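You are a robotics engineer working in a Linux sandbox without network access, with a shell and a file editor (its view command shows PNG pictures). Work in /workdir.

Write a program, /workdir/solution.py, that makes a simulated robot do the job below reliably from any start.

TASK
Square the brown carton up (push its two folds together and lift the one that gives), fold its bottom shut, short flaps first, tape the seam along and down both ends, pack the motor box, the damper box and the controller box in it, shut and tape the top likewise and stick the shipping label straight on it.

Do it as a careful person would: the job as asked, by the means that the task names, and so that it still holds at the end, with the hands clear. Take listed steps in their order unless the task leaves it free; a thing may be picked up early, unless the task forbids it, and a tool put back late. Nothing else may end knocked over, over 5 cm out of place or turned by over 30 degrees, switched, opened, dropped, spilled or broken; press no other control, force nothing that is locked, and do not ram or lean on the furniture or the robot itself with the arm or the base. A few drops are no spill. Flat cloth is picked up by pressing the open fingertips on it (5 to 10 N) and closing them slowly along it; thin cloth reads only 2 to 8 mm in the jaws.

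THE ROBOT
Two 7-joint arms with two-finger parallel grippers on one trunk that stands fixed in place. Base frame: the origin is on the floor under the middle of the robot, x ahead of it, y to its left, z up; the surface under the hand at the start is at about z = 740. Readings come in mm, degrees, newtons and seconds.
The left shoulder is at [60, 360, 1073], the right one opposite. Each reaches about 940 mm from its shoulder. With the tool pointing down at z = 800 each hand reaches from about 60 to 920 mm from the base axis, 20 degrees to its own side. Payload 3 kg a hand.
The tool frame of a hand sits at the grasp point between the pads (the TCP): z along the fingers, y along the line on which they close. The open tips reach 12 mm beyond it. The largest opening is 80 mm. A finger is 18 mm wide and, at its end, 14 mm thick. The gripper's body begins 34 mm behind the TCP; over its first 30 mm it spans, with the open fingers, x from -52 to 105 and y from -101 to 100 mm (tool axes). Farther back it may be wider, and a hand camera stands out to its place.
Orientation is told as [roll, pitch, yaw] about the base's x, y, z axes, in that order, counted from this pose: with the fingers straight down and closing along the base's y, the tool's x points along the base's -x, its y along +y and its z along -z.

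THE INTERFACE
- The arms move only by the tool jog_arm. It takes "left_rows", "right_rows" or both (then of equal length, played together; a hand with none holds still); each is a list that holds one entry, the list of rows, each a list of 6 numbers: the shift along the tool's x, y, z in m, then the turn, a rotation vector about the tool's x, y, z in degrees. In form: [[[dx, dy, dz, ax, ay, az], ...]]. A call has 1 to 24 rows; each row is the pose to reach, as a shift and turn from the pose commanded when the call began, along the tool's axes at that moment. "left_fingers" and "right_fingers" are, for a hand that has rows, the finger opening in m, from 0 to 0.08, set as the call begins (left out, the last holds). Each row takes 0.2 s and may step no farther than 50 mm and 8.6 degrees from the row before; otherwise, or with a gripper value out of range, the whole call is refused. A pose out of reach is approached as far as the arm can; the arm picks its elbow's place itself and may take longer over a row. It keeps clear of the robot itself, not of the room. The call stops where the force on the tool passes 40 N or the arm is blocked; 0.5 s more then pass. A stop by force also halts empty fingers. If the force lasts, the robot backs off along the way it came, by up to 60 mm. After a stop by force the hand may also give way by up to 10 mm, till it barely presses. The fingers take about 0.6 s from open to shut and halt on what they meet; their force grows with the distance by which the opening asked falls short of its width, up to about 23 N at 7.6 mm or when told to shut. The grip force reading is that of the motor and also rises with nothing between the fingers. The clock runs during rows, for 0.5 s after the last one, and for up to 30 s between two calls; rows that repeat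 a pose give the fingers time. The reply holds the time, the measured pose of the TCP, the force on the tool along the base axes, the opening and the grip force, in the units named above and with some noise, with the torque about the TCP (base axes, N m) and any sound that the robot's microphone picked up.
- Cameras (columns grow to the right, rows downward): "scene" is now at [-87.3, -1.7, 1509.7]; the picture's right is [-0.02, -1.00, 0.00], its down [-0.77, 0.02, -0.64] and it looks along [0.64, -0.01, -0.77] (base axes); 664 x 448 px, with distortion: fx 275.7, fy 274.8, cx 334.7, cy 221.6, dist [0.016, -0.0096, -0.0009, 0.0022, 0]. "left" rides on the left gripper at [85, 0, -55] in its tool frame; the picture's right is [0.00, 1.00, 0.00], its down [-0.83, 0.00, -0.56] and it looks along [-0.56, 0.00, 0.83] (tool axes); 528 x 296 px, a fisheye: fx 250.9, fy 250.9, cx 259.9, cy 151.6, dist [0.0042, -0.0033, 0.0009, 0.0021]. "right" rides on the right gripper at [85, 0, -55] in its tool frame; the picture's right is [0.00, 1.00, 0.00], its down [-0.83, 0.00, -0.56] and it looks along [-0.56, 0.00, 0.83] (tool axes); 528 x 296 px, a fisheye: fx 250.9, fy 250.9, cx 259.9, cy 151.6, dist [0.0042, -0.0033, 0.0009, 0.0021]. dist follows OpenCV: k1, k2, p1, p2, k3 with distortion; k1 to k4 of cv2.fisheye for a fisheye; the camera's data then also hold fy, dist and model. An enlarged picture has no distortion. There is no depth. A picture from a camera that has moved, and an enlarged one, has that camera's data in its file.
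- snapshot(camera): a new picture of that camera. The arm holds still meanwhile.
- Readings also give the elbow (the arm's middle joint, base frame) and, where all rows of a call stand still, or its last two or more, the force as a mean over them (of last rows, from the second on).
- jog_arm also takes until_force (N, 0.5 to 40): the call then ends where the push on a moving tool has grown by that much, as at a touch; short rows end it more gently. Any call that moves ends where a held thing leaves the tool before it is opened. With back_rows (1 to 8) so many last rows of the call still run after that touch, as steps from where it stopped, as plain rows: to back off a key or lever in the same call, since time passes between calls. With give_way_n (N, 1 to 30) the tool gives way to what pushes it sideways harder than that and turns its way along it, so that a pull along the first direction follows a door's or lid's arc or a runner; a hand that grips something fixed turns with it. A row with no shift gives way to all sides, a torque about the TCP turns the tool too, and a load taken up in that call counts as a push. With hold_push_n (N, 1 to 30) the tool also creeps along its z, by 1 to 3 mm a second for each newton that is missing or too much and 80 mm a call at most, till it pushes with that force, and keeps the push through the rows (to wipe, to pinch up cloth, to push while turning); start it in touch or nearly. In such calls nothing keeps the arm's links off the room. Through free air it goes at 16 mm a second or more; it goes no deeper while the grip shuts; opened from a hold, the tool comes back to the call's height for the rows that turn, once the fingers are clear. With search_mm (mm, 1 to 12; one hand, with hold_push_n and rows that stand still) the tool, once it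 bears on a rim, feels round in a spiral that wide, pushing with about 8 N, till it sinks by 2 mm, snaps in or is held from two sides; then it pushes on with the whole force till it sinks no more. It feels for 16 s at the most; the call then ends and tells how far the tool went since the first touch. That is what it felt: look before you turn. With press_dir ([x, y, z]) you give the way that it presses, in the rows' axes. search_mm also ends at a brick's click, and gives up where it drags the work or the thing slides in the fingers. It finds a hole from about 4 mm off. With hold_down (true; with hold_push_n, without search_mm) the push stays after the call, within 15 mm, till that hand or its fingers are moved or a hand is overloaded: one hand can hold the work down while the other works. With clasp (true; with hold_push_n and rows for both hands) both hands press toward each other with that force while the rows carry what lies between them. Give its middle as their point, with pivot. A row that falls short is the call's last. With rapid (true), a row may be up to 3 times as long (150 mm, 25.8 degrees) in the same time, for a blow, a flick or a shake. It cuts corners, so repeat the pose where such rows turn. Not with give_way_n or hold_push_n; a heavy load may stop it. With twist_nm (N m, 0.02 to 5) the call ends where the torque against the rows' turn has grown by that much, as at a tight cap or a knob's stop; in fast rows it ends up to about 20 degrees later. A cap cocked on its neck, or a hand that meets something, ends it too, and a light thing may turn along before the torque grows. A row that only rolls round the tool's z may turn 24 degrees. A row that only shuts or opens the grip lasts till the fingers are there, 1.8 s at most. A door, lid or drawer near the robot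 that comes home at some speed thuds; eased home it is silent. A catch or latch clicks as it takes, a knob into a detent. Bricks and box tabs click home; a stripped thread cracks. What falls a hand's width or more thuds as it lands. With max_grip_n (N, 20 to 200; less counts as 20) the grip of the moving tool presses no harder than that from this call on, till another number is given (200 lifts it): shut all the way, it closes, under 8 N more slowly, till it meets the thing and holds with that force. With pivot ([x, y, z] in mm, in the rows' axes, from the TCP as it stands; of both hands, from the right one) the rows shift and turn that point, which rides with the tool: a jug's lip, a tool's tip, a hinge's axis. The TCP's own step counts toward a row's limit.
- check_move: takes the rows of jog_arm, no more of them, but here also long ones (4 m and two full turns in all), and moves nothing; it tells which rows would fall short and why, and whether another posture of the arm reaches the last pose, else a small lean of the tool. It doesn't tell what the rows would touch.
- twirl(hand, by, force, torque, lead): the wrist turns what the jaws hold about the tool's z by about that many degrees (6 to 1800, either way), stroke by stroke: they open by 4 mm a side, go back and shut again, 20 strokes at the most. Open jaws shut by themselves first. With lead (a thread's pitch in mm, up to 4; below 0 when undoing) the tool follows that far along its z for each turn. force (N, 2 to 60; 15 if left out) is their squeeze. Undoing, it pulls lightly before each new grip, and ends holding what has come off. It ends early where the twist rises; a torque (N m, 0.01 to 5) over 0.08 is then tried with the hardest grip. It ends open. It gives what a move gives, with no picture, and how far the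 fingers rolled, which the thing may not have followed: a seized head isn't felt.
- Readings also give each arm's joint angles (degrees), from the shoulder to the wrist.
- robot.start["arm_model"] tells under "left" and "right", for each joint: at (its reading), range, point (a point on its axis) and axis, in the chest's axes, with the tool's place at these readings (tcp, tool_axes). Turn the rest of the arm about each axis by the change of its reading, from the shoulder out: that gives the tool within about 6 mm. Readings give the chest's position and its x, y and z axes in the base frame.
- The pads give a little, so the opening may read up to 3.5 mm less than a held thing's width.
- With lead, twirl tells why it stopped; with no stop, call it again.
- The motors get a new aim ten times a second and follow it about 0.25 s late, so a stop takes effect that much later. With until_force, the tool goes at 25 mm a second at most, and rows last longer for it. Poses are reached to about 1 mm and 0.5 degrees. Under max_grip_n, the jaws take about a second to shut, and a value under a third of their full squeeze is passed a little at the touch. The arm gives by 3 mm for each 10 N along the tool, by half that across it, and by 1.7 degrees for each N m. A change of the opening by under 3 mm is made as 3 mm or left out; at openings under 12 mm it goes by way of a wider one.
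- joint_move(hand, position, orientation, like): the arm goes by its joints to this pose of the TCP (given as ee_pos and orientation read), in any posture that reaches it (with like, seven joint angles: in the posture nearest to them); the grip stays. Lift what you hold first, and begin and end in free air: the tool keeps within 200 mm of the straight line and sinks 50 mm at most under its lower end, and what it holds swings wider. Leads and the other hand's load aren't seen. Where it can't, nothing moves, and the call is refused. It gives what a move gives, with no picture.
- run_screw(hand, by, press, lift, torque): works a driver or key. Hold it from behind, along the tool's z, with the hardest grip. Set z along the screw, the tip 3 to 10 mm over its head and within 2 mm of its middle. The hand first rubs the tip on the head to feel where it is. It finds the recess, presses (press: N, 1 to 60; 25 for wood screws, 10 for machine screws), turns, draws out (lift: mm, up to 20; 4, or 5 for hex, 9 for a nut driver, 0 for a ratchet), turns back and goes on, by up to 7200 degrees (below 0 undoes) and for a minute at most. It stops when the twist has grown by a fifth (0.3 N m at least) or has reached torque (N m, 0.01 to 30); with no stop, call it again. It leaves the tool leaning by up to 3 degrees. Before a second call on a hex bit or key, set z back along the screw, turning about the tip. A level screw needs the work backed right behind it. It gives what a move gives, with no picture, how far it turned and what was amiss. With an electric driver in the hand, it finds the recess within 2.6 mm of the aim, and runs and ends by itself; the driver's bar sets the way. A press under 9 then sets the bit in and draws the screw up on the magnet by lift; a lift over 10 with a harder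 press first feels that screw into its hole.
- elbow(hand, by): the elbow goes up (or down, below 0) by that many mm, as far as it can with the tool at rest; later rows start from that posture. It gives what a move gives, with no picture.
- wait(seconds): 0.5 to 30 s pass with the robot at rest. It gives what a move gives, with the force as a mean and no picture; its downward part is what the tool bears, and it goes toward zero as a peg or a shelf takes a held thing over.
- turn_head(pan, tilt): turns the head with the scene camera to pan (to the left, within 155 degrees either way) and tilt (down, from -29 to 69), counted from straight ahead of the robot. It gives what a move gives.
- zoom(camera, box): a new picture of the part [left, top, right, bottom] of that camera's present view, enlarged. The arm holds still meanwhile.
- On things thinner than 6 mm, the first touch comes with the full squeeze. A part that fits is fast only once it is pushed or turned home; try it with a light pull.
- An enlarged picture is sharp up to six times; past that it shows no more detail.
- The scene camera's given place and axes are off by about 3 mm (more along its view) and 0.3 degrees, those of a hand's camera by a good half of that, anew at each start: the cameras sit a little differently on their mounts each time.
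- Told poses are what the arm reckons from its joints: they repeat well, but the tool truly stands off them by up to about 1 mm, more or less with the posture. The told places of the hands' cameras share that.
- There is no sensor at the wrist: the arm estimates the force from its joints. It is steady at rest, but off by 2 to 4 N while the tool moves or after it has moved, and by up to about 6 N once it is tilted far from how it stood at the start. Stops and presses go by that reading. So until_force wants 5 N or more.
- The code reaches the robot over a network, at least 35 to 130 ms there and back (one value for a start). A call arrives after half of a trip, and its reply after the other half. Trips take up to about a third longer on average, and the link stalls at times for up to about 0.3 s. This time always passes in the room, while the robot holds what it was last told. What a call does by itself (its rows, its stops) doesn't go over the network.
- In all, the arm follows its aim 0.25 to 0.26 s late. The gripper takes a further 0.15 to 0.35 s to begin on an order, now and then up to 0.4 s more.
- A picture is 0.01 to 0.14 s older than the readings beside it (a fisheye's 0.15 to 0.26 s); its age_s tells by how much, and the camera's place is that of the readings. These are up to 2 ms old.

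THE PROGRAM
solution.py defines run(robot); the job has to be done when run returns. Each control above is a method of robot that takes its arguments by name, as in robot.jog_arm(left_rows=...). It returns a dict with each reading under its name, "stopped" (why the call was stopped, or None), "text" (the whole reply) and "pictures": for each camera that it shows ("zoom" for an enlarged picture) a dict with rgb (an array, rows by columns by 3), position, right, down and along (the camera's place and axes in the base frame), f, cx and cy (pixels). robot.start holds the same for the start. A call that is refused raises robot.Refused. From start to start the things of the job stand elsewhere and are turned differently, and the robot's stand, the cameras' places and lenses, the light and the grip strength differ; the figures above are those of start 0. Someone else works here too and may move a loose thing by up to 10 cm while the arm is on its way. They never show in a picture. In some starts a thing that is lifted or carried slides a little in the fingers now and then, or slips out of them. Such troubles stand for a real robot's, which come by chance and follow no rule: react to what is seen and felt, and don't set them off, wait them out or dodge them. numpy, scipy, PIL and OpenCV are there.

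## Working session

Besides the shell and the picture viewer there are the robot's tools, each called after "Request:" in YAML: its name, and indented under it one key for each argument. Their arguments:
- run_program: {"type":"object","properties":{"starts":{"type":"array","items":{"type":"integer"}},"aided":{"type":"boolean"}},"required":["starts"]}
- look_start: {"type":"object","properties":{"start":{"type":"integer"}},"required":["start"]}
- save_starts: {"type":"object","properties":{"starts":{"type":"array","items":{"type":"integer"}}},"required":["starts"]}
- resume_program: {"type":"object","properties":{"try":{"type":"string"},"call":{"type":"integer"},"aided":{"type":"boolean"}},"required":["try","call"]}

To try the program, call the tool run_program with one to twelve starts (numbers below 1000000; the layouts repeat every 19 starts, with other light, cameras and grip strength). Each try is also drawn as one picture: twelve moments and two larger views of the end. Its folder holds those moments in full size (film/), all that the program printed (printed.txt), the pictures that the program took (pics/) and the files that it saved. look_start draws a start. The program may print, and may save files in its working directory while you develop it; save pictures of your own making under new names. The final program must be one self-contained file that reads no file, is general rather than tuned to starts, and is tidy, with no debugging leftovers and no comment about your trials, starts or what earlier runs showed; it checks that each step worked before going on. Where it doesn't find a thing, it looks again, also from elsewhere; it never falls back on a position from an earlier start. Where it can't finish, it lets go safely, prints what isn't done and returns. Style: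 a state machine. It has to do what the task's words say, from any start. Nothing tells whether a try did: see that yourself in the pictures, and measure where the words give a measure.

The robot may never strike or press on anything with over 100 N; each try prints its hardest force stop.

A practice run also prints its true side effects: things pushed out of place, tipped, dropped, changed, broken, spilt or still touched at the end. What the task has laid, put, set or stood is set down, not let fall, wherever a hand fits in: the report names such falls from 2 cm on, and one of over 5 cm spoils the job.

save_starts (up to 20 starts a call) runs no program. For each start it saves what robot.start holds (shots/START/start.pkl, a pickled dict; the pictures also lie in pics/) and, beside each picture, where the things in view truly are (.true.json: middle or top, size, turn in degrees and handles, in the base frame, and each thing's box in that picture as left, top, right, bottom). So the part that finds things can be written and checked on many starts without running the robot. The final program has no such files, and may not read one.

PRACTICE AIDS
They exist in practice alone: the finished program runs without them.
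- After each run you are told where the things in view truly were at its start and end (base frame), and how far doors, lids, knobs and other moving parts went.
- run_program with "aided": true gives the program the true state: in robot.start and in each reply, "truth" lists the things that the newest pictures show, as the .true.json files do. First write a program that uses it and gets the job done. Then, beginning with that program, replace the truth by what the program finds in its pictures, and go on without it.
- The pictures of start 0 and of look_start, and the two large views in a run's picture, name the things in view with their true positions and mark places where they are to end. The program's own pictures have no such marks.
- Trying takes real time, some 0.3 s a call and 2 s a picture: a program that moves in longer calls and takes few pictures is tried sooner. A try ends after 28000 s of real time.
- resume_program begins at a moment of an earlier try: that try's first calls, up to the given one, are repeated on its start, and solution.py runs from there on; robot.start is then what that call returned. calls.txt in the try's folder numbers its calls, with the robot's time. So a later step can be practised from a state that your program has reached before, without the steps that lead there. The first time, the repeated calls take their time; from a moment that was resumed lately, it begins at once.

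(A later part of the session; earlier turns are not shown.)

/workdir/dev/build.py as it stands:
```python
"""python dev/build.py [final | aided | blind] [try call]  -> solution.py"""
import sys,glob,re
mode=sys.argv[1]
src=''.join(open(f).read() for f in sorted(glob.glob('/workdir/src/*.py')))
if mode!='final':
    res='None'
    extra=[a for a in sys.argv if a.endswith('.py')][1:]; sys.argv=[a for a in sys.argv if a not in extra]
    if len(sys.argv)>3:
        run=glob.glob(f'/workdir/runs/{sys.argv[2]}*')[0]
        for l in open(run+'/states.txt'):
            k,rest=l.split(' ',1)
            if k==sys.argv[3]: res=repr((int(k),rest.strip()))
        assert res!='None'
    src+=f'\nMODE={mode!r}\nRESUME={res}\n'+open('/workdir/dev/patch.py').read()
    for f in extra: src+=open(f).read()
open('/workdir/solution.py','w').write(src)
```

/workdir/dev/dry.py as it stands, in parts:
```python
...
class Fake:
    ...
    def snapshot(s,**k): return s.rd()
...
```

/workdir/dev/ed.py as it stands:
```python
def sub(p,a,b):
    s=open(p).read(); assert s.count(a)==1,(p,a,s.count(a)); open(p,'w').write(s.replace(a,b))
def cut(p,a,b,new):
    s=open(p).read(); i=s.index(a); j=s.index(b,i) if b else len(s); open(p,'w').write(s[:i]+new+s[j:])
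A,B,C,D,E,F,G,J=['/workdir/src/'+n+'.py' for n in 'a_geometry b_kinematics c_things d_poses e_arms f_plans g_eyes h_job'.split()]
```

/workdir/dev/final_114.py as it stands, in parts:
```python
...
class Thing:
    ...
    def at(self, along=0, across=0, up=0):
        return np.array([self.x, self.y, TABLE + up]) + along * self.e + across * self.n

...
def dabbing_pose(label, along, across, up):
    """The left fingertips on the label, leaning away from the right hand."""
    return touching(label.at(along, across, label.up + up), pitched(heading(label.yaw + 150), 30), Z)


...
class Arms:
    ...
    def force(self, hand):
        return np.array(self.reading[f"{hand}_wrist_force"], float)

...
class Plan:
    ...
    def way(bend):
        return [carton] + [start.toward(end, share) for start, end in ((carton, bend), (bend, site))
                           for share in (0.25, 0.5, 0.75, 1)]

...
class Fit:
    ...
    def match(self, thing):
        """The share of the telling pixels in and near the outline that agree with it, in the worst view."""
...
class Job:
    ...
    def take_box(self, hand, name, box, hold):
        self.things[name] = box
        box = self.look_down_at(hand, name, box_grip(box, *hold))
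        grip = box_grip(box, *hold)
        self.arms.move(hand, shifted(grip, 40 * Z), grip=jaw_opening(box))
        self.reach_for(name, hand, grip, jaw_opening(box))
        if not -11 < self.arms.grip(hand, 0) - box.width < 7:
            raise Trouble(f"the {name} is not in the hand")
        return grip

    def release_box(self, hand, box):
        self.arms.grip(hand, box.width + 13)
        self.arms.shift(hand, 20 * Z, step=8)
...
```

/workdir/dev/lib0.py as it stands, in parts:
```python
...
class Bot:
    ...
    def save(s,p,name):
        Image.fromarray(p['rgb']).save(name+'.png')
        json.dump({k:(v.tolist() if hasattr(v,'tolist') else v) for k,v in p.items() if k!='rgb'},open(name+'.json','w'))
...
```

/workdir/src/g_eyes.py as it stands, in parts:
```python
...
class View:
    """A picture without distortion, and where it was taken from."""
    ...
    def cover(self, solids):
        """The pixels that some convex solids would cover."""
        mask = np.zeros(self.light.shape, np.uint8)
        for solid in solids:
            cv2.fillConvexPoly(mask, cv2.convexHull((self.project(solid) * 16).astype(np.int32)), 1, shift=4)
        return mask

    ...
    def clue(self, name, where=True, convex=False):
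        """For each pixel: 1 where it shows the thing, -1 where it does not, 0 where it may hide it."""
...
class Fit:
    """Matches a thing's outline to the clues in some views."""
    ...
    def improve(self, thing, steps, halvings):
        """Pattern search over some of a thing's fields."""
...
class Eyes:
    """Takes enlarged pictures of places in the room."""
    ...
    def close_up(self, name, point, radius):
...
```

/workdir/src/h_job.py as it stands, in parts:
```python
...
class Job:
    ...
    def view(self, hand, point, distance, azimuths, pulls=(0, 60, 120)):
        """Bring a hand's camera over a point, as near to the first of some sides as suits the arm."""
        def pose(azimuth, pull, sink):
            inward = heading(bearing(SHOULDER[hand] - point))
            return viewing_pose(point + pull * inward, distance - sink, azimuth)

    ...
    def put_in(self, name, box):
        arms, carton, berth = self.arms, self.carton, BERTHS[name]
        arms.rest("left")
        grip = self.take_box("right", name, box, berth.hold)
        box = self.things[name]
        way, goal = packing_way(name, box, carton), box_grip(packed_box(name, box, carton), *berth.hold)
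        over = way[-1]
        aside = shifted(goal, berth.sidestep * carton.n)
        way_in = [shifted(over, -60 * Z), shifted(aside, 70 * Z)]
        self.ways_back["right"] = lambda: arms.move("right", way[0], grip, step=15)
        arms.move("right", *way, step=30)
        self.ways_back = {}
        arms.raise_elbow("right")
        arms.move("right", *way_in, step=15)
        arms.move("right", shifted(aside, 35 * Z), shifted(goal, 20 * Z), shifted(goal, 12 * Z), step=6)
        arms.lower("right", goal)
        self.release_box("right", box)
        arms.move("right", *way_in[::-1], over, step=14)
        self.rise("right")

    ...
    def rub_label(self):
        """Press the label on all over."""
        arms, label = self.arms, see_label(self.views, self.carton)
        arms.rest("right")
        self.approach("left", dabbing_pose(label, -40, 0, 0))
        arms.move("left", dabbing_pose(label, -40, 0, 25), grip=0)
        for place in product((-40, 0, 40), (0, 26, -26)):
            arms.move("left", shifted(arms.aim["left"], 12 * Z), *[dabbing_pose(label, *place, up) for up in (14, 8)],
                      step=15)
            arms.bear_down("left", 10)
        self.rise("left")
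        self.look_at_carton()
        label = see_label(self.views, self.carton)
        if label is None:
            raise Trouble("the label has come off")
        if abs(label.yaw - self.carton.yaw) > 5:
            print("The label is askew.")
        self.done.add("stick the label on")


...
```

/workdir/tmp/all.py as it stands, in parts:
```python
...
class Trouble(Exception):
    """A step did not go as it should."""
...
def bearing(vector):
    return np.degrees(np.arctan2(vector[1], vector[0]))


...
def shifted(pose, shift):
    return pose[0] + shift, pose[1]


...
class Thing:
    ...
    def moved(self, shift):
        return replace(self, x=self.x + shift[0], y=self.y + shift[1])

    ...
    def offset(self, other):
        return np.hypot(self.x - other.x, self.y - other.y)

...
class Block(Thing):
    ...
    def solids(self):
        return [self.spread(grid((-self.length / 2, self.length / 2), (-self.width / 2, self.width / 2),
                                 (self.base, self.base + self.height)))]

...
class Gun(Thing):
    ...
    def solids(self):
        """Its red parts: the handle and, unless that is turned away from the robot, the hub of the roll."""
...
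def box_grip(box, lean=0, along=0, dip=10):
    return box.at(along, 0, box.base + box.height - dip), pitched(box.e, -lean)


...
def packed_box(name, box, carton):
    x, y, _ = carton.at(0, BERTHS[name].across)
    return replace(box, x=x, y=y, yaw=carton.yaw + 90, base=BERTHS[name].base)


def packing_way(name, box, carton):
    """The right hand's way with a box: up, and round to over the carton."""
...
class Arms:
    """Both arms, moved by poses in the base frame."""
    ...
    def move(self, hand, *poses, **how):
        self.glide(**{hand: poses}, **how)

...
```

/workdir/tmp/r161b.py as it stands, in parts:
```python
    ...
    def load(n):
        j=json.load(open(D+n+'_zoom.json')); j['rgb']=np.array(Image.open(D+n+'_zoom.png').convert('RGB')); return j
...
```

```bash
cd /workdir && sed -n 1,235p src/g_eyes.py
```

```text
# ---------------------------------------------------------------- seeing

CAMERA_PLACE = np.array([85.0, 0, -55])
CAMERA_AXES = np.array([[0, 1, 0], [-0.827, 0, -0.562], [-0.562, 0, 0.827]])
CARTON, TAPE, GUN, LABEL = "carton", "tape", "tape gun", "shipping label"

# Hue, its tolerance and least strength, counted from the colour of the table.
TINTS = {CARTON: (-58, 11, 0.24), TAPE: (-60, 9, 0.6), GUN: (-8, 13, 0.5), "motor box": (133, 22, 0.25),
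         "damper box": (-80, 10, 0.48), "controller box": (-143, 22, 0.33)}


class Lost(Trouble):
    """A thing is not where it was looked for."""


class Moved(Trouble):
    """A thing was found elsewhere than the plan had it."""


class View:
    """A picture without distortion, and where it was taken from."""

    def __init__(self, picture, table_tint=None):
        self.origin = np.array(picture["position"])
        self.axes = np.array([picture["right"], picture["down"], picture["along"]])
        self.f, self.centre = picture["f"], np.array([picture["cx"], picture["cy"]])
        levels = np.log(cv2.GaussianBlur(picture["rgb"].astype(np.float32), (0, 0), 0.8) + 4)
        self.light = levels[..., 1]
        self.pixels = np.dstack(np.indices(self.light.shape)[::-1])
        tint = levels[..., [0, 2]] - levels[..., [1]]
        self.table_tint = self.find_table_tint(tint) if table_tint is None else table_tint
        red, blue = np.moveaxis(tint - self.table_tint, 2, 0)
        self.hue, self.strength = np.degrees(np.arctan2(blue, red)), np.hypot(red, blue)

    def find_table_tint(self, tint):
        """Of the greys at table height the table's is the bluest."""
        greys = tint[self.within((400, 800), (-600, 200)) & (np.abs(tint).max(2) < 0.3)]
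        if len(greys) < 500:
            raise Lost("the table is not in view")
        blueness = greys[:, 1] - greys[:, 0]
        return np.median(greys[np.abs(blueness - np.percentile(blueness, 75)) < 0.04], axis=0)

    def project(self, points):
        rays = (points - self.origin) @ self.axes.T
        return rays[..., :2] / np.maximum(rays[..., 2:], 5) * self.f + self.centre

    def lift(self, pixels, up=0):
        """The points at a height over the table that pixels show."""
        rays = (pixels - self.centre) / self.f @ self.axes[:2] + self.axes[2]
        return self.origin + rays * (TABLE + up - self.origin[2]) / np.minimum(rays[..., 2:], -1e-3)

    def within(self, xs, ys, up=0):
        x, y, _ = np.moveaxis(self.lift(self.pixels, up), 2, 0)
        return (x > xs[0]) & (x < xs[1]) & (y > ys[0]) & (y < ys[1])

    def scale(self, point):
        return self.f / ((point - self.origin) @ self.axes[2])

    def cover(self, solids):
        """The pixels that some convex solids would cover."""
        mask = np.zeros(self.light.shape, np.uint8)
        for solid in solids:
            cv2.fillConvexPoly(mask, cv2.convexHull((self.project(solid) * 16).astype(np.int32)), 1, shift=4)
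        return mask

    def tinted(self, name):
        hue, tolerance, strength = TINTS[name]
        return (np.abs(wrap(self.hue - hue)) < tolerance) & (self.strength > strength)

    def table(self):
        return self.strength < 0.05

    def white(self):
        return (self.strength < 0.22) & (self.light > np.percentile(self.light[self.table()], 60) + 0.25)

    def clue(self, name, where=True, convex=False):
        """For each pixel: 1 where it shows the thing, -1 where it does not, 0 where it may hide it."""
        if name == LABEL:
            return np.where(closed(self.white() & where, 5), 1, -1).astype(np.float32)
        own, plain = self.tinted(name), self.strength < TINTS[name][2]
        own &= where
        if convex or name in BOX_SIZES:
            own = filled(own & largest_patch(closed(opened(own, 2), self.f // 25)))
            plain |= self.tinted(CARTON) & ~self.tinted(TAPE)
        return np.where(own, 1, np.where(plain, -1, 0)).astype(np.float32)

    def carton_clue(self, expected):
        """Tape may be on the carton or on a roll beside it; what is packed or stuck on is part of the carton."""
        clue = self.clue(CARTON, convex=expected.sealed)
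        if expected.stance == UPRIGHT:
            clue[binary_fill_holes(clue > 0)] = 1
        if not expected.sealed:
            clue[opened(self.tinted(TAPE), 5)] = 0
        return clue


def closed(mask, size):
    return cv2.morphologyEx(mask.astype(np.uint8), cv2.MORPH_CLOSE, np.ones((int(size),) * 2)) > 0


def opened(mask, size):
    return cv2.morphologyEx(mask.astype(np.uint8), cv2.MORPH_OPEN, np.ones((int(size),) * 2)) > 0


def largest_patch(mask):
    _, patches, stats, _ = cv2.connectedComponentsWithStats(mask.astype(np.uint8), connectivity=4)
    return patches == 1 + stats[1:, cv2.CC_STAT_AREA].argmax() if len(stats) > 1 else mask


def filled(mask):
    hull = np.zeros(mask.shape, np.uint8)
    if mask.any():
        cv2.fillConvexPoly(hull, cv2.convexHull(cv2.findNonZero(mask.astype(np.uint8))), 1)
    return hull > 0


class Fit:
    """Matches a thing's outline to the clues in some views."""

    def __init__(self, name, views, clues=None):
        self.name, self.views = name, views
        self.clues = [cv2.GaussianBlur(clue, (0, 0), 1.2) for clue in clues or [view.clue(name) for view in views]]

    def score(self, thing):
        solids = thing.solids()
        return sum(float(cv2.multiply(clue, view.cover(solids), dtype=cv2.CV_32F).sum())
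                   for view, clue in zip(self.views, self.clues))

    def improve(self, thing, steps, halvings):
        """Pattern search over some of a thing's fields."""
        best = self.score(thing)
        for scale in 0.5 ** np.arange(halvings + 1):
            for _ in range(12):
                before = best
                for (name, step), sign in product(steps.items(), (1, -1)):
                    trial = replace(thing, **{name: getattr(thing, name) + sign * step * scale})
                    score = self.score(trial)
                    if score > best + 2 * step * scale:
                        thing, best = trial, score
                if best == before:
                    break
        return thing

    def best(self, guesses, steps, halvings):
        rough = [self.improve(guess, steps, 1) for guess in guesses]
        return self.improve(max(rough, key=self.score), steps, halvings)

    def match(self, thing):
        """The share of the telling pixels in and near the outline that agree with it, in the worst view."""
        shares = []
        for view, clue in zip(self.views, self.clues):
            cover = view.cover(thing.solids())
            near = cv2.dilate(cover, np.ones((3, 3)), iterations=int(np.sqrt(cover.sum()) / 12)) > cover
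            inside = clue[cover > 0]
            agreed, against = (inside > 0.3).sum(), (inside < -0.3).sum() + (clue[near] > 0.3).sum()
            shares.append(agreed / max(agreed + against, 0.3 * cover.sum(), 1))
        return min(shares)

    def checked(self, thing, least):
        if self.match(thing) < least:
            raise Lost(f"the {self.name} is not to be seen")
        return thing


def density(view, mask, size):
    """The share of a mask in a square of some size on the table, round each pixel."""
    return cv2.blur(mask.astype(np.float32), (int(size * view.scale(np.array([600, -150, TABLE]))),) * 2)


def peak(view, values, up):
    return view.lift(view.pixels.reshape(-1, 2)[values.argmax()], up)[:2]


def see_bench(view):
    table = opened(view.table() & ~view.white() & view.within((200, 1100), (-800, 500)), 3)
    table &= largest_patch(closed(table | opened(view.tinted(CARTON), 9), 7))
    x, y, _ = view.lift(view.pixels[table]).T
    front, left = np.percentile(x, 0.3) - 2, np.percentile(y, 99.7) + 4
    white = opened(view.white(), 3)
    border = white & ~np.roll(white, -1, axis=0) & np.roll(view.table() & ~white, -4, axis=0)
    foot = view.lift(view.pixels[border & view.within((front + 300, front + 600), (left - 780, left - 220))])
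    if len(foot) < 50:
        raise Lost("the leaflet is not to be seen")
    lines = [(yaw, depth) for yaw in np.arange(-15, 15.5, 1) for depth in (foot @ heading(yaw))[::5]]
    yaw, depth = max(lines, key=lambda line: (np.abs(foot @ heading(line[0]) - line[1]) < 4).sum())
    ends = np.percentile(foot[np.abs(foot @ heading(yaw) - depth) < 5] @ heading(yaw + 90), (1, 99))
    middle = depth * heading(yaw) + ends.mean() * heading(yaw + 90)
    return Bench(front, left, Block(*middle[:2], yaw, 0, max(420, 830 - np.ptp(ends)), 265))


def on_bench(view, bench, up):
    return view.within((bench.front - 40, bench.front + 560), (bench.left - 980, bench.left + 110), up)


def spot(name, view, bench):
    """Find the gun, the label or a box anywhere on the table."""
    clue = view.clue(name, on_bench(view, bench, 30))
    if name == LABEL:
        dark = view.light < np.median(view.light[view.table()]) - 0.4
        place = peak(view, density(view, clue > 0, 65) ** 2 * density(view, dark & view.table(), 150), 75)
        guesses = [Label(*place, yaw) for yaw in (140, 180, 220)]
    elif name == GUN:
        place = peak(view, density(view, clue > 0, 65), 55)
        guesses = [Gun(*(place - along * heading(yaw)[:2]), yaw) for yaw in range(-60, 61, 30) for along in (36, -89)]
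    else:
        place = peak(view, density(view, clue > 0, 70), 25)
        guesses = [Block(*place, yaw, *BOX_SIZES[name]) for yaw in (0, 45, 90, 135)]
    fit = Fit(name, [view], [clue])
    steps = dict(x=8, y=8, yaw=10)
    thing = fit.best(guesses, steps, 3)
    if fit.match(thing) < 0.75:
        thing = fit.best(thing.guises(), steps, 3)
    return fit.checked(thing, 0.85 if name == LABEL else 0.5)


def see(name, view, expected):
    """Measure the gun, the label or a box from near by."""
    near = view.within((expected.x - 200, expected.x + 200), (expected.y - 110, expected.y + 110), 40)
    fit = Fit(name, [view], [view.clue(name, near)])
    fits = [fit.best([replace(guise, yaw=guise.yaw + angle) for angle in (0, -15, 15)], dict(x=4, y=4, yaw=4), 4)
            for guise in expected.guises()]
    return fit.checked(max(fits, key=fit.score), 0.75)


def spot_carton(view, bench, expected):
    """Find the carton anywhere on the table, in one of some expected shapes."""
    card = opened(view.tinted(CARTON) & ~view.tinted(TAPE), 3)
    patch = largest_patch(card & on_bench(view, bench, 0))
    if patch.sum() < 500:
        raise Lost("the carton is not to be seen")
    guesses = []
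    for carton, angle in product(expected, (0, -30, 30)):
        carton = replace(carton, yaw=carton.yaw + angle)
```

```bash
cd /workdir && sed -n 301,321p src/g_eyes.py && python - <<'E'
import sys; sys.path.insert(0,'dev')
from ed import *
sub(G,'def spot_carton(','''def see_held(name, view, expected):
    """Measure a box in the fingers."""
    near = view.cover(replace(expected, length=expected.length + 60, width=expected.width + 20).solids()) > 0
    return Fit(name, [view], [view.clue(name, near)]).improve(expected, dict(x=4, y=4), 2)


def spot_carton(''')
sub(J,'''        way, goal = packing_way(name, box, carton), box_grip(packed_box(name, box, carton), *berth.hold)
        over = way[-1]
        aside = shifted(goal, berth.sidestep * carton.n)
''','''        way, packed = packing_way(name, box, carton), packed_box(name, box, carton)
        over, goal = way[-1], box_grip(packed, *berth.hold)
        held = replace(packed.moved(over[0] - goal[0]), base=packed.base + (over[0] - goal[0])[2])
        aside = shifted(goal, berth.sidestep * carton.n)
''')
sub(J,'''        arms.move("right", *way, step=30)
        self.ways_back = {}
''','''        arms.move("right", *way, step=30)
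        seen = see_held(name, self.eyes.close_up("right", held.at(up=held.base + held.height / 2), 80), held)
        if seen.offset(held) > 7 and self.tries < 6:
            arms.move("right", *way[::-1], step=30)
            raise Trouble(f"the {name} has slid in the fingers")
        self.ways_back = {}
''')
sub(J,'for up in (14, 8)],\n                      step=15)','for up in (14, 8, 4, 1, -1)],\n                      step=15)')
E
grep -n -A3 "for place in product((-40" src/h_job.py
cat > dev/x_held.py <<'E'
def run(robot):
    s=robot.start; arms=Arms(robot); eyes=Eyes(robot,arms)
    eyes.cameras={c:robot.snapshot(camera=c)['pictures'][c] for c in ('scene','right')}
    T={t['name']:t for t in robot.snapshot(camera='right').get('truth',[])}
    p,R=arms.pose('right'); name='damper box'; hold=BERTHS[name].hold
    box=Block(0,0,bearing(R[:,0]),*BOX_SIZES[name]); g=box_grip(box,*hold); print(np.round(g[1]-R,2).tolist())
    held=replace(box.moved(p-g[0]),base=(p-g[0])[2]); eyes.table_tints['right']=np.array(TT)
    v=eyes.close_up('right',held.at(up=held.base+held.height/2),80)
    print(held,see_held(name,v,held),T[name]['centre'],T[name]['tilt'])
E
python - <<'E'
import sys,json; sys.path.insert(0,'/workdir')
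src=''.join(open(f).read() for f in sorted(__import__('glob').glob('/workdir/src/*.py')))
G={}; import types; m=types.ModuleType('m'); sys.modules['m']=m; exec(src,m.__dict__)
from PIL import Image; import numpy as np
D='/workdir/runs/114_start185/pics/'
for n in ('008','009'):
    j=json.load(open(D+n+'_zoom.json')); j['rgb']=np.array(Image.open(D+n+'_zoom.png').convert('RGB'))
    if j['position'][1]<-250: tt=m.View(j).table_tint.tolist()
open('/workdir/solution.py','w').write(src+f'\nTT={tt}\n'+open('/workdir/dev/x_held.py').read()); print(tt)
E
```

```text
    def close_up(self, name, point, radius):
        camera = self.cameras[name]
        if name in HANDS:
            origin, axes = self.arms.pose(name)
            ray = CAMERA_AXES @ (axes.T @ (point - origin) - CAMERA_PLACE)
            pixel = unit(ray[:2]) * np.arccos(unit(ray)[2])
            reach = radius / np.linalg.norm(ray)
        else:
            ray = np.array([camera["right"], camera["down"], camera["along"]]) @ (point - camera["position"])
            pixel, reach = ray[:2] / ray[2], radius / ray[2]
        corners = camera["f"] * (pixel + [[-reach], [reach]]) + (camera["cx"], camera["cy"])
        box = np.clip(corners, 0, np.array(camera["rgb"].shape[1::-1]) - 1)
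        picture = self.robot.zoom(camera=name, box=box.astype(int).ravel().tolist())["pictures"]["zoom"]
        view = View(picture, self.table_tints.get(name))
        self.table_tints[name] = view.table_tint
        if name == "scene":
            view.origin -= self.scene_error
        return view

    def overview(self):
        return self.close_up("scene", np.array([620, -180, TABLE]), 450)
791:        for place in product((-40, 0, 40), (0, 26, -26)):
792-            arms.move("left", shifted(arms.aim["left"], 12 * Z), *[dabbing_pose(label, *place, up) for up in (14, 8, 4, 1, -1)],
793-                      step=15)
794-            arms.bear_down("left", 10)
[0.07248401641845703, -0.04497814178466797]
```

Request:
resume_program:
  try: "114_start185"
  call: 240
  aided: true

```text
start 185: the program ran to its end; ended at 587 s after 4 calls; force stops 0; side effects: ship dampers is still touched; picture: runs/119_start185/film.png
truly, at the start (base frame, mm): brown carton middle [591.0, -304.0, 742.0], turned -75.0 degrees; motor box middle [571.0, -37.0, 765.0], turned -41.0 degrees; brown carton inside top [548.0, -315.0, 818.0], turned -75.0 degrees; damper box middle [616.0, 75.0, 757.0], turned -177.0 degrees; controller box middle [723.0, -76.0, 755.0], turned 121.0 degrees; shipping label middle [796.0, 60.0, 815.0], turned -65.0 degrees; brown carton front bottom flap middle [505.0, -326.0, 742.0], turned to 0.0 degrees (shut 90.0, open 0.0); brown carton left bottom flap middle [500.0, -291.0, 748.0], turned to 0.0 degrees (shut 90.0, open 0.0); brown carton back bottom flap middle [543.0, -471.0, 751.0], turned to 0.0 degrees (shut 90.0, open 0.0); brown carton left wall middle [582.0, -270.0, 748.0], turned to 2.0 degrees (shut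 90.0, open 0.0); brown carton back wall middle [629.0, -449.0, 751.0], turned to 178.0 degrees (shut 90.0, open 0.0); brown carton left top flap middle [664.0, -248.0, 748.0], turned to 0.0 degrees (shut 90.0, open 0.0); brown carton front top flap middle [677.0, -281.0, 742.0], turned to 0.0 degrees (shut 90.0, open 0.0); landing cloth middle [645.0, 239.0, 760.0], its own corners [[671.0, 339.0, 741.0], [706.0, 260.0, 756.0], [676.0, 188.0, 782.0], [528.0, 276.0, 741.0]], 23% lying open; brown carton back top flap middle [715.0, -426.0, 751.0], turned to 0.0 degrees (shut 90.0, open 0.0); label feeder middle [820.0, 71.0, 777.0], turned -65.0 degrees
truly, at the end (base frame, mm): brown carton middle [644.0, -356.0, 792.0], turned -172.0 degrees; motor box middle [625.0, -238.0, 769.0], turned 7.0 degrees; brown carton inside top [633.0, -280.0, 748.0], turned -172.0 degrees; damper box middle [623.0, -237.0, 955.0], turned 8.0 degrees; controller box middle [526.0, -670.0, 755.0], turned 90.0 degrees; shipping label middle [796.0, 60.0, 815.0], turned -65.0 degrees; brown carton back top flap middle [613.0, -181.0, 873.0], turned to -38.6 degrees (shut 90.0, open 0.0); brown carton front top flap middle [647.0, -380.0, 873.0], turned to -39.5 degrees (shut 90.0, open 0.0); brown carton right top flap middle [519.0, -296.0, 877.0], turned to 0.0 degrees (shut 90.0, open 0.0); brown carton left top flap middle [741.0, -264.0, 877.0], turned to 0.0 degrees (shut 90.0, open 0.0); brown carton back wall middle [616.0, -204.0, 792.0], turned to 92.5 degrees (shut 90.0, open 0.0); brown carton right wall middle [519.0, -295.0, 792.0], turned to 87.5 degrees (shut 90.0, open 0.0); brown carton left wall middle [741.0, -264.0, 792.0], turned to 87.5 degrees (shut 90.0, open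 0.0); brown carton front bottom flap middle [638.0, -318.0, 742.0], turned to 90.2 degrees (shut 90.0, open 0.0); brown carton back bottom flap middle [622.0, -242.0, 742.0], turned to 90.2 degrees (shut 90.0, open 0.0); brown carton right bottom flap middle [557.0, -289.0, 746.0], turned to 89.9 degrees (shut 90.0, open 0.0)
truly, parts that move: brown carton front bottom flap turns from 90 (shut) to 0 (open) degrees: 0 at the start, 0 to 90.4 on the way, 90.2 at the end; brown carton left bottom flap turns from 90 (shut) to 0 (open) degrees: 0 at the start, 0 to 158.5 on the way, 90.2 at the end; brown carton back bottom flap turns from 90 (shut) to 0 (open) degrees: 0 at the start, -2.1 to 90.4 on the way, 90.2 at the end; brown carton left wall turns from 90 (shut) to 0 (open) degrees: 2 at the start, 2 to 135 on the way, 87.5 at the end; brown carton back wall turns from 90 (shut) to 0 (open) degrees: 178 at the start, 45 to 178 on the way, 92.5 at the end; brown carton left top flap turns from 90 (shut) to 0 (open) degrees: 0 at the start, 0 to 0 on the way, 0 at the end; brown carton front top flap turns from 90 (shut) to 0 (open) degrees: 0 at the start, -80.8 to 2.7 on the way, -39.5 at the end; brown carton back top flap turns from 90 (shut) to 0 (open) degrees: 0 at the start, -79.3 to 6 on the way, -38.6 at the end
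[[0.0, -0.0, -0.0], [-0.0, 0.0, 0.0], [0.0, -0.0, 0.0]]
Block(x=np.float64(633.0952352782402), y=np.float64(-305.32539658404795), yaw=np.float64(98.5), length=70, width=45, height=35, base=np.float64(199.0)) Block(x=np.float64(626.0952352782402), y=np.float64(-270.32539658404795), yaw=np.float64(98.5), length=70, width=45, height=35, base=np.float64(199.0)) [623.0, -237.0, 955.0] 0
```

```bash
cd /workdir && ls runs/119_start185/pics; python - <<'E'
from PIL import Image
import glob,json
f=sorted(glob.glob('/workdir/runs/119_start185/pics/*.png'))
S=Image.new('RGB',(1400,450)); x=0
for p in [q for q in f if 'zoom' in q][-1:]+[q for q in f if 'right' in q][-1:]+['/workdir/runs/114_start185/pics/275_zoom.png']:
    im=Image.open(p).convert('RGB'); im.thumbnail((528,430)); S.paste(im,(x,0)); x+=im.size[0]+4
S.save('/workdir/tmp/a.png')
print(json.load(open('/workdir/runs/114_start185/pics/275_zoom.json')))
E
cat > solution.py <<'E'
def run(robot):
    s=robot.start
    print(s['right_ee_pos'],s['right_orientation'],s['right_grip_width'])
E
```

```text
282_scene.json
282_scene.png
283_right.json
283_right.png
284_right.json
284_right.png
285_zoom.json
285_zoom.png
{'position': [619.4, -18.2, 1000.1], 'right': [-0.9964, -0.084, -0.0013], 'down': [-0.081, 0.957, 0.2785], 'along': [-0.0221, 0.2776, -0.9605], 'f': 464.7, 'cx': 262.2, 'cy': 199.7, 'age_s': 0.171}
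```

View /workdir/tmp/a.png

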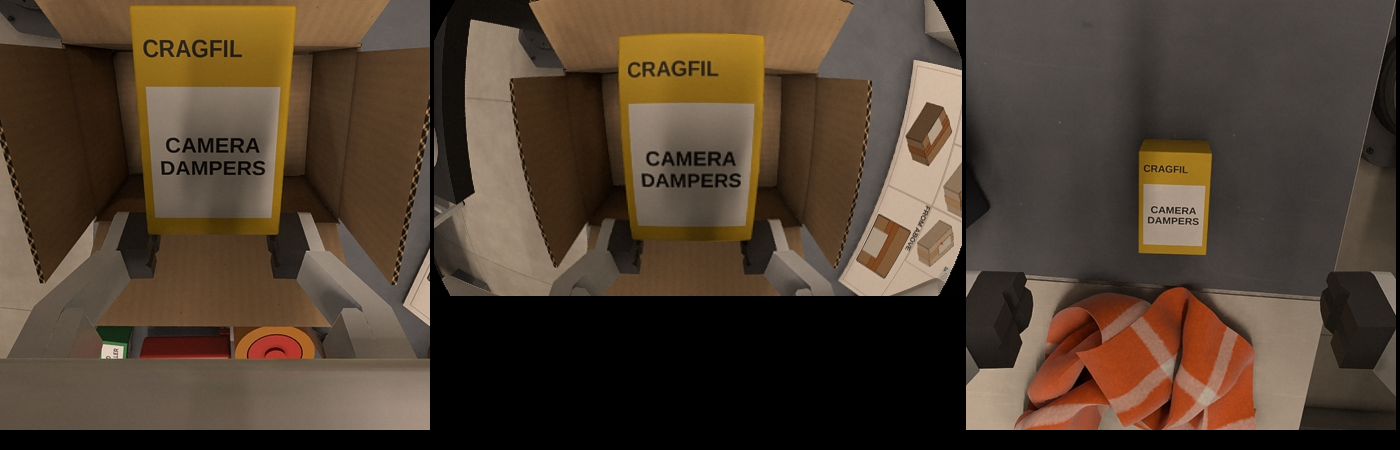

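Request:
resume_program:
  try: "114_start185"
  call: 238

```text
start 185: the program ran to its end; ended at 578 s after 0 calls; force stops 0; side effects: ship dampers is still touched; picture: runs/120_start185/film.png
truly, at the start (base frame, mm): brown carton middle [591.0, -304.0, 742.0], turned -75.0 degrees; motor box middle [571.0, -37.0, 765.0], turned -41.0 degrees; brown carton inside top [548.0, -315.0, 818.0], turned -75.0 degrees; damper box middle [616.0, 75.0, 757.0], turned -177.0 degrees; controller box middle [723.0, -76.0, 755.0], turned 121.0 degrees; shipping label middle [796.0, 60.0, 815.0], turned -65.0 degrees; brown carton front bottom flap middle [505.0, -326.0, 742.0], turned to 0.0 degrees (shut 90.0, open 0.0); brown carton left bottom flap middle [500.0, -291.0, 748.0], turned to 0.0 degrees (shut 90.0, open 0.0); brown carton back bottom flap middle [543.0, -471.0, 751.0], turned to 0.0 degrees (shut 90.0, open 0.0); brown carton left wall middle [582.0, -270.0, 748.0], turned to 2.0 degrees (shut 90.0, open 0.0); brown carton back wall middle [629.0, -449.0, 751.0], turned to 178.0 degrees (shut 90.0, open 0.0); brown carton left top flap middle [664.0, -248.0, 748.0], turned to 0.0 degrees (shut 90.0, open 0.0); brown carton front top flap middle [677.0, -281.0, 742.0], turned to 0.0 degrees (shut 90.0, open 0.0); landing cloth middle [645.0, 239.0, 760.0], its own corners [[671.0, 339.0, 741.0], [706.0, 260.0, 756.0], [676.0, 188.0, 782.0], [528.0, 276.0, 741.0]], 23% lying open; brown carton back top flap middle [715.0, -426.0, 751.0], turned to 0.0 degrees (shut 90.0, open 0.0); label feeder middle [820.0, 71.0, 777.0], turned -65.0 degrees
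truly, at the end (base frame, mm): brown carton middle [644.0, -356.0, 792.0], turned -172.0 degrees; motor box middle [625.0, -238.0, 769.0], turned 7.0 degrees; brown carton inside top [633.0, -280.0, 748.0], turned -172.0 degrees; damper box middle [619.0, 8.0, 757.0], turned -177.0 degrees; controller box middle [526.0, -670.0, 755.0], turned 90.0 degrees; shipping label middle [796.0, 60.0, 815.0], turned -65.0 degrees; landing cloth middle [645.0, 239.0, 760.0], its own corners [[671.0, 339.0, 741.0], [706.0, 260.0, 756.0], [676.0, 188.0, 782.0], [528.0, 276.0, 741.0]], 23% lying open; label feeder middle [820.0, 71.0, 777.0], turned -65.0 degrees; brown carton back top flap middle [613.0, -181.0, 873.0], turned to -38.6 degrees (shut 90.0, open 0.0); brown carton back wall middle [616.0, -204.0, 792.0], turned to 92.5 degrees (shut 90.0, open 0.0); brown carton back bottom flap middle [622.0, -242.0, 742.0], turned to 90.2 degrees (shut 90.0, open 0.0); brown carton left bottom flap middle [703.0, -271.0, 746.0], turned to 90.2 degrees (shut 90.0, open 0.0); brown carton left wall middle [741.0, -264.0, 792.0], turned to 87.5 degrees (shut 90.0, open 0.0); brown carton left top flap middle [741.0, -264.0, 877.0], turned to 0.0 degrees (shut 90.0, open 0.0); brown carton right wall middle [519.0, -295.0, 792.0], turned to 87.5 degrees (shut 90.0, open 0.0); brown carton front bottom flap middle [638.0, -318.0, 742.0], turned to 90.2 degrees (shut 90.0, open 0.0)
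truly, parts that move: brown carton front bottom flap turns from 90 (shut) to 0 (open) degrees: 0 at the start, 0 to 90.4 on the way, 90.2 at the end; brown carton left bottom flap turns from 90 (shut) to 0 (open) degrees: 0 at the start, 0 to 158.5 on the way, 90.2 at the end; brown carton back bottom flap turns from 90 (shut) to 0 (open) degrees: 0 at the start, -2.1 to 90.4 on the way, 90.2 at the end; brown carton left wall turns from 90 (shut) to 0 (open) degrees: 2 at the start, 2 to 135 on the way, 87.5 at the end; brown carton back wall turns from 90 (shut) to 0 (open) degrees: 178 at the start, 45 to 178 on the way, 92.5 at the end; brown carton left top flap turns from 90 (shut) to 0 (open) degrees: 0 at the start, 0 to 0 on the way, 0 at the end; brown carton front top flap turns from 90 (shut) to 0 (open) degrees: 0 at the start, -80.8 to 2.7 on the way, -39.5 at the end; brown carton back top flap turns from 90 (shut) to 0 (open) degrees: 0 at the start, -79.3 to 6 on the way, -38.6 at the end
[616.9, 51.0, 771.7] [0.0, 18.1, 93.2] 42.9
```

```bash
cd /workdir && python - <<'E'
import sys; sys.path.insert(0,'dev')
from ed import *
cut(G,'def see_held(','def spot_carton(','')
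sub(J,'''        way, packed = packing_way(name, box, carton), packed_box(name, box, carton)
        over, goal = way[-1], box_grip(packed, *berth.hold)
        held = replace(packed.moved(over[0] - goal[0]), base=packed.base + (over[0] - goal[0])[2])
''','''        way, goal = packing_way(name, box, carton), box_grip(packed_box(name, box, carton), *berth.hold)
        over = way[-1]
''')
cut(J,'        seen = see_held(','        self.ways_back = {}\n        arms.raise_elbow','')
sub(J,'''            raise Trouble(f"the {name} is not in the hand")
        return grip
''','''            raise Trouble(f"the {name} is not in the hand")
        if self.tries < 6 and see(name, self.eyes.close_up(hand, box.at(up=20), 80), box).offset(box) > 7:
            raise Trouble(f"the {name} is not held at the right place")
        return grip
''')
sub(J,'''            arms.move("left", shifted(arms.aim["left"], 12 * Z), *[dabbing_pose(label, *place, up) for up in (14, 8, 4, 1, -1)],
                      step=15)
''','''            way_down = [dabbing_pose(label, *place, up) for up in (14, 8, 4, 1, -1)]
            arms.move("left", shifted(arms.aim["left"], 12 * Z), *way_down, step=15)
''')
E
awk 'length>120' src/*.py; python dev/build.py final; diff solution.py dev/final_114.py
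cat >> solution.py <<'E'
import sys
_see,_run,LOG=see,run,[]
def see(name,view,expected):
    held=sys._getframe(1).f_code.co_name=='take_box'
    try: r=_see(name,view,expected)
    except Lost:
        if held: LOG.append(name[0]+':LOST')
        raise
    if held: LOG.append(f'{name[0]}:{r.offset(expected):.1f}/{Fit(name,[view]).match(r):.2f}'+('' if r.height==expected.height else '!guise'))
    return r
_bd=Arms.bear_down
def bd(s,hand,force):
    f=s.force(hand)[2]; r=_bd(s,hand,force)
    if hand=='left': LOG.append(f'{f:.0f}>{s.force(hand)[2]:.0f}')
    return r
Arms.bear_down=bd
def run(robot):
    _run(robot); print(' '.join(LOG))
E
```

```text
1551,1552d1550
<         if self.tries < 6 and see(name, self.eyes.close_up(hand, box.at(up=20), 80), box).offset(box) > 7:
<             raise Trouble(f"the {name} is not held at the right place")
2068,2069c2066,2067
<             way_down = [dabbing_pose(label, *place, up) for up in (14, 8, 4, 1, -1)]
<             arms.move("left", shifted(arms.aim["left"], 12 * Z), *way_down, step=15)
---
>             arms.move("left", shifted(arms.aim["left"], 12 * Z), *[dabbing_pose(label, *place, up) for up in (14, 8)],
>                       step=15)
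```

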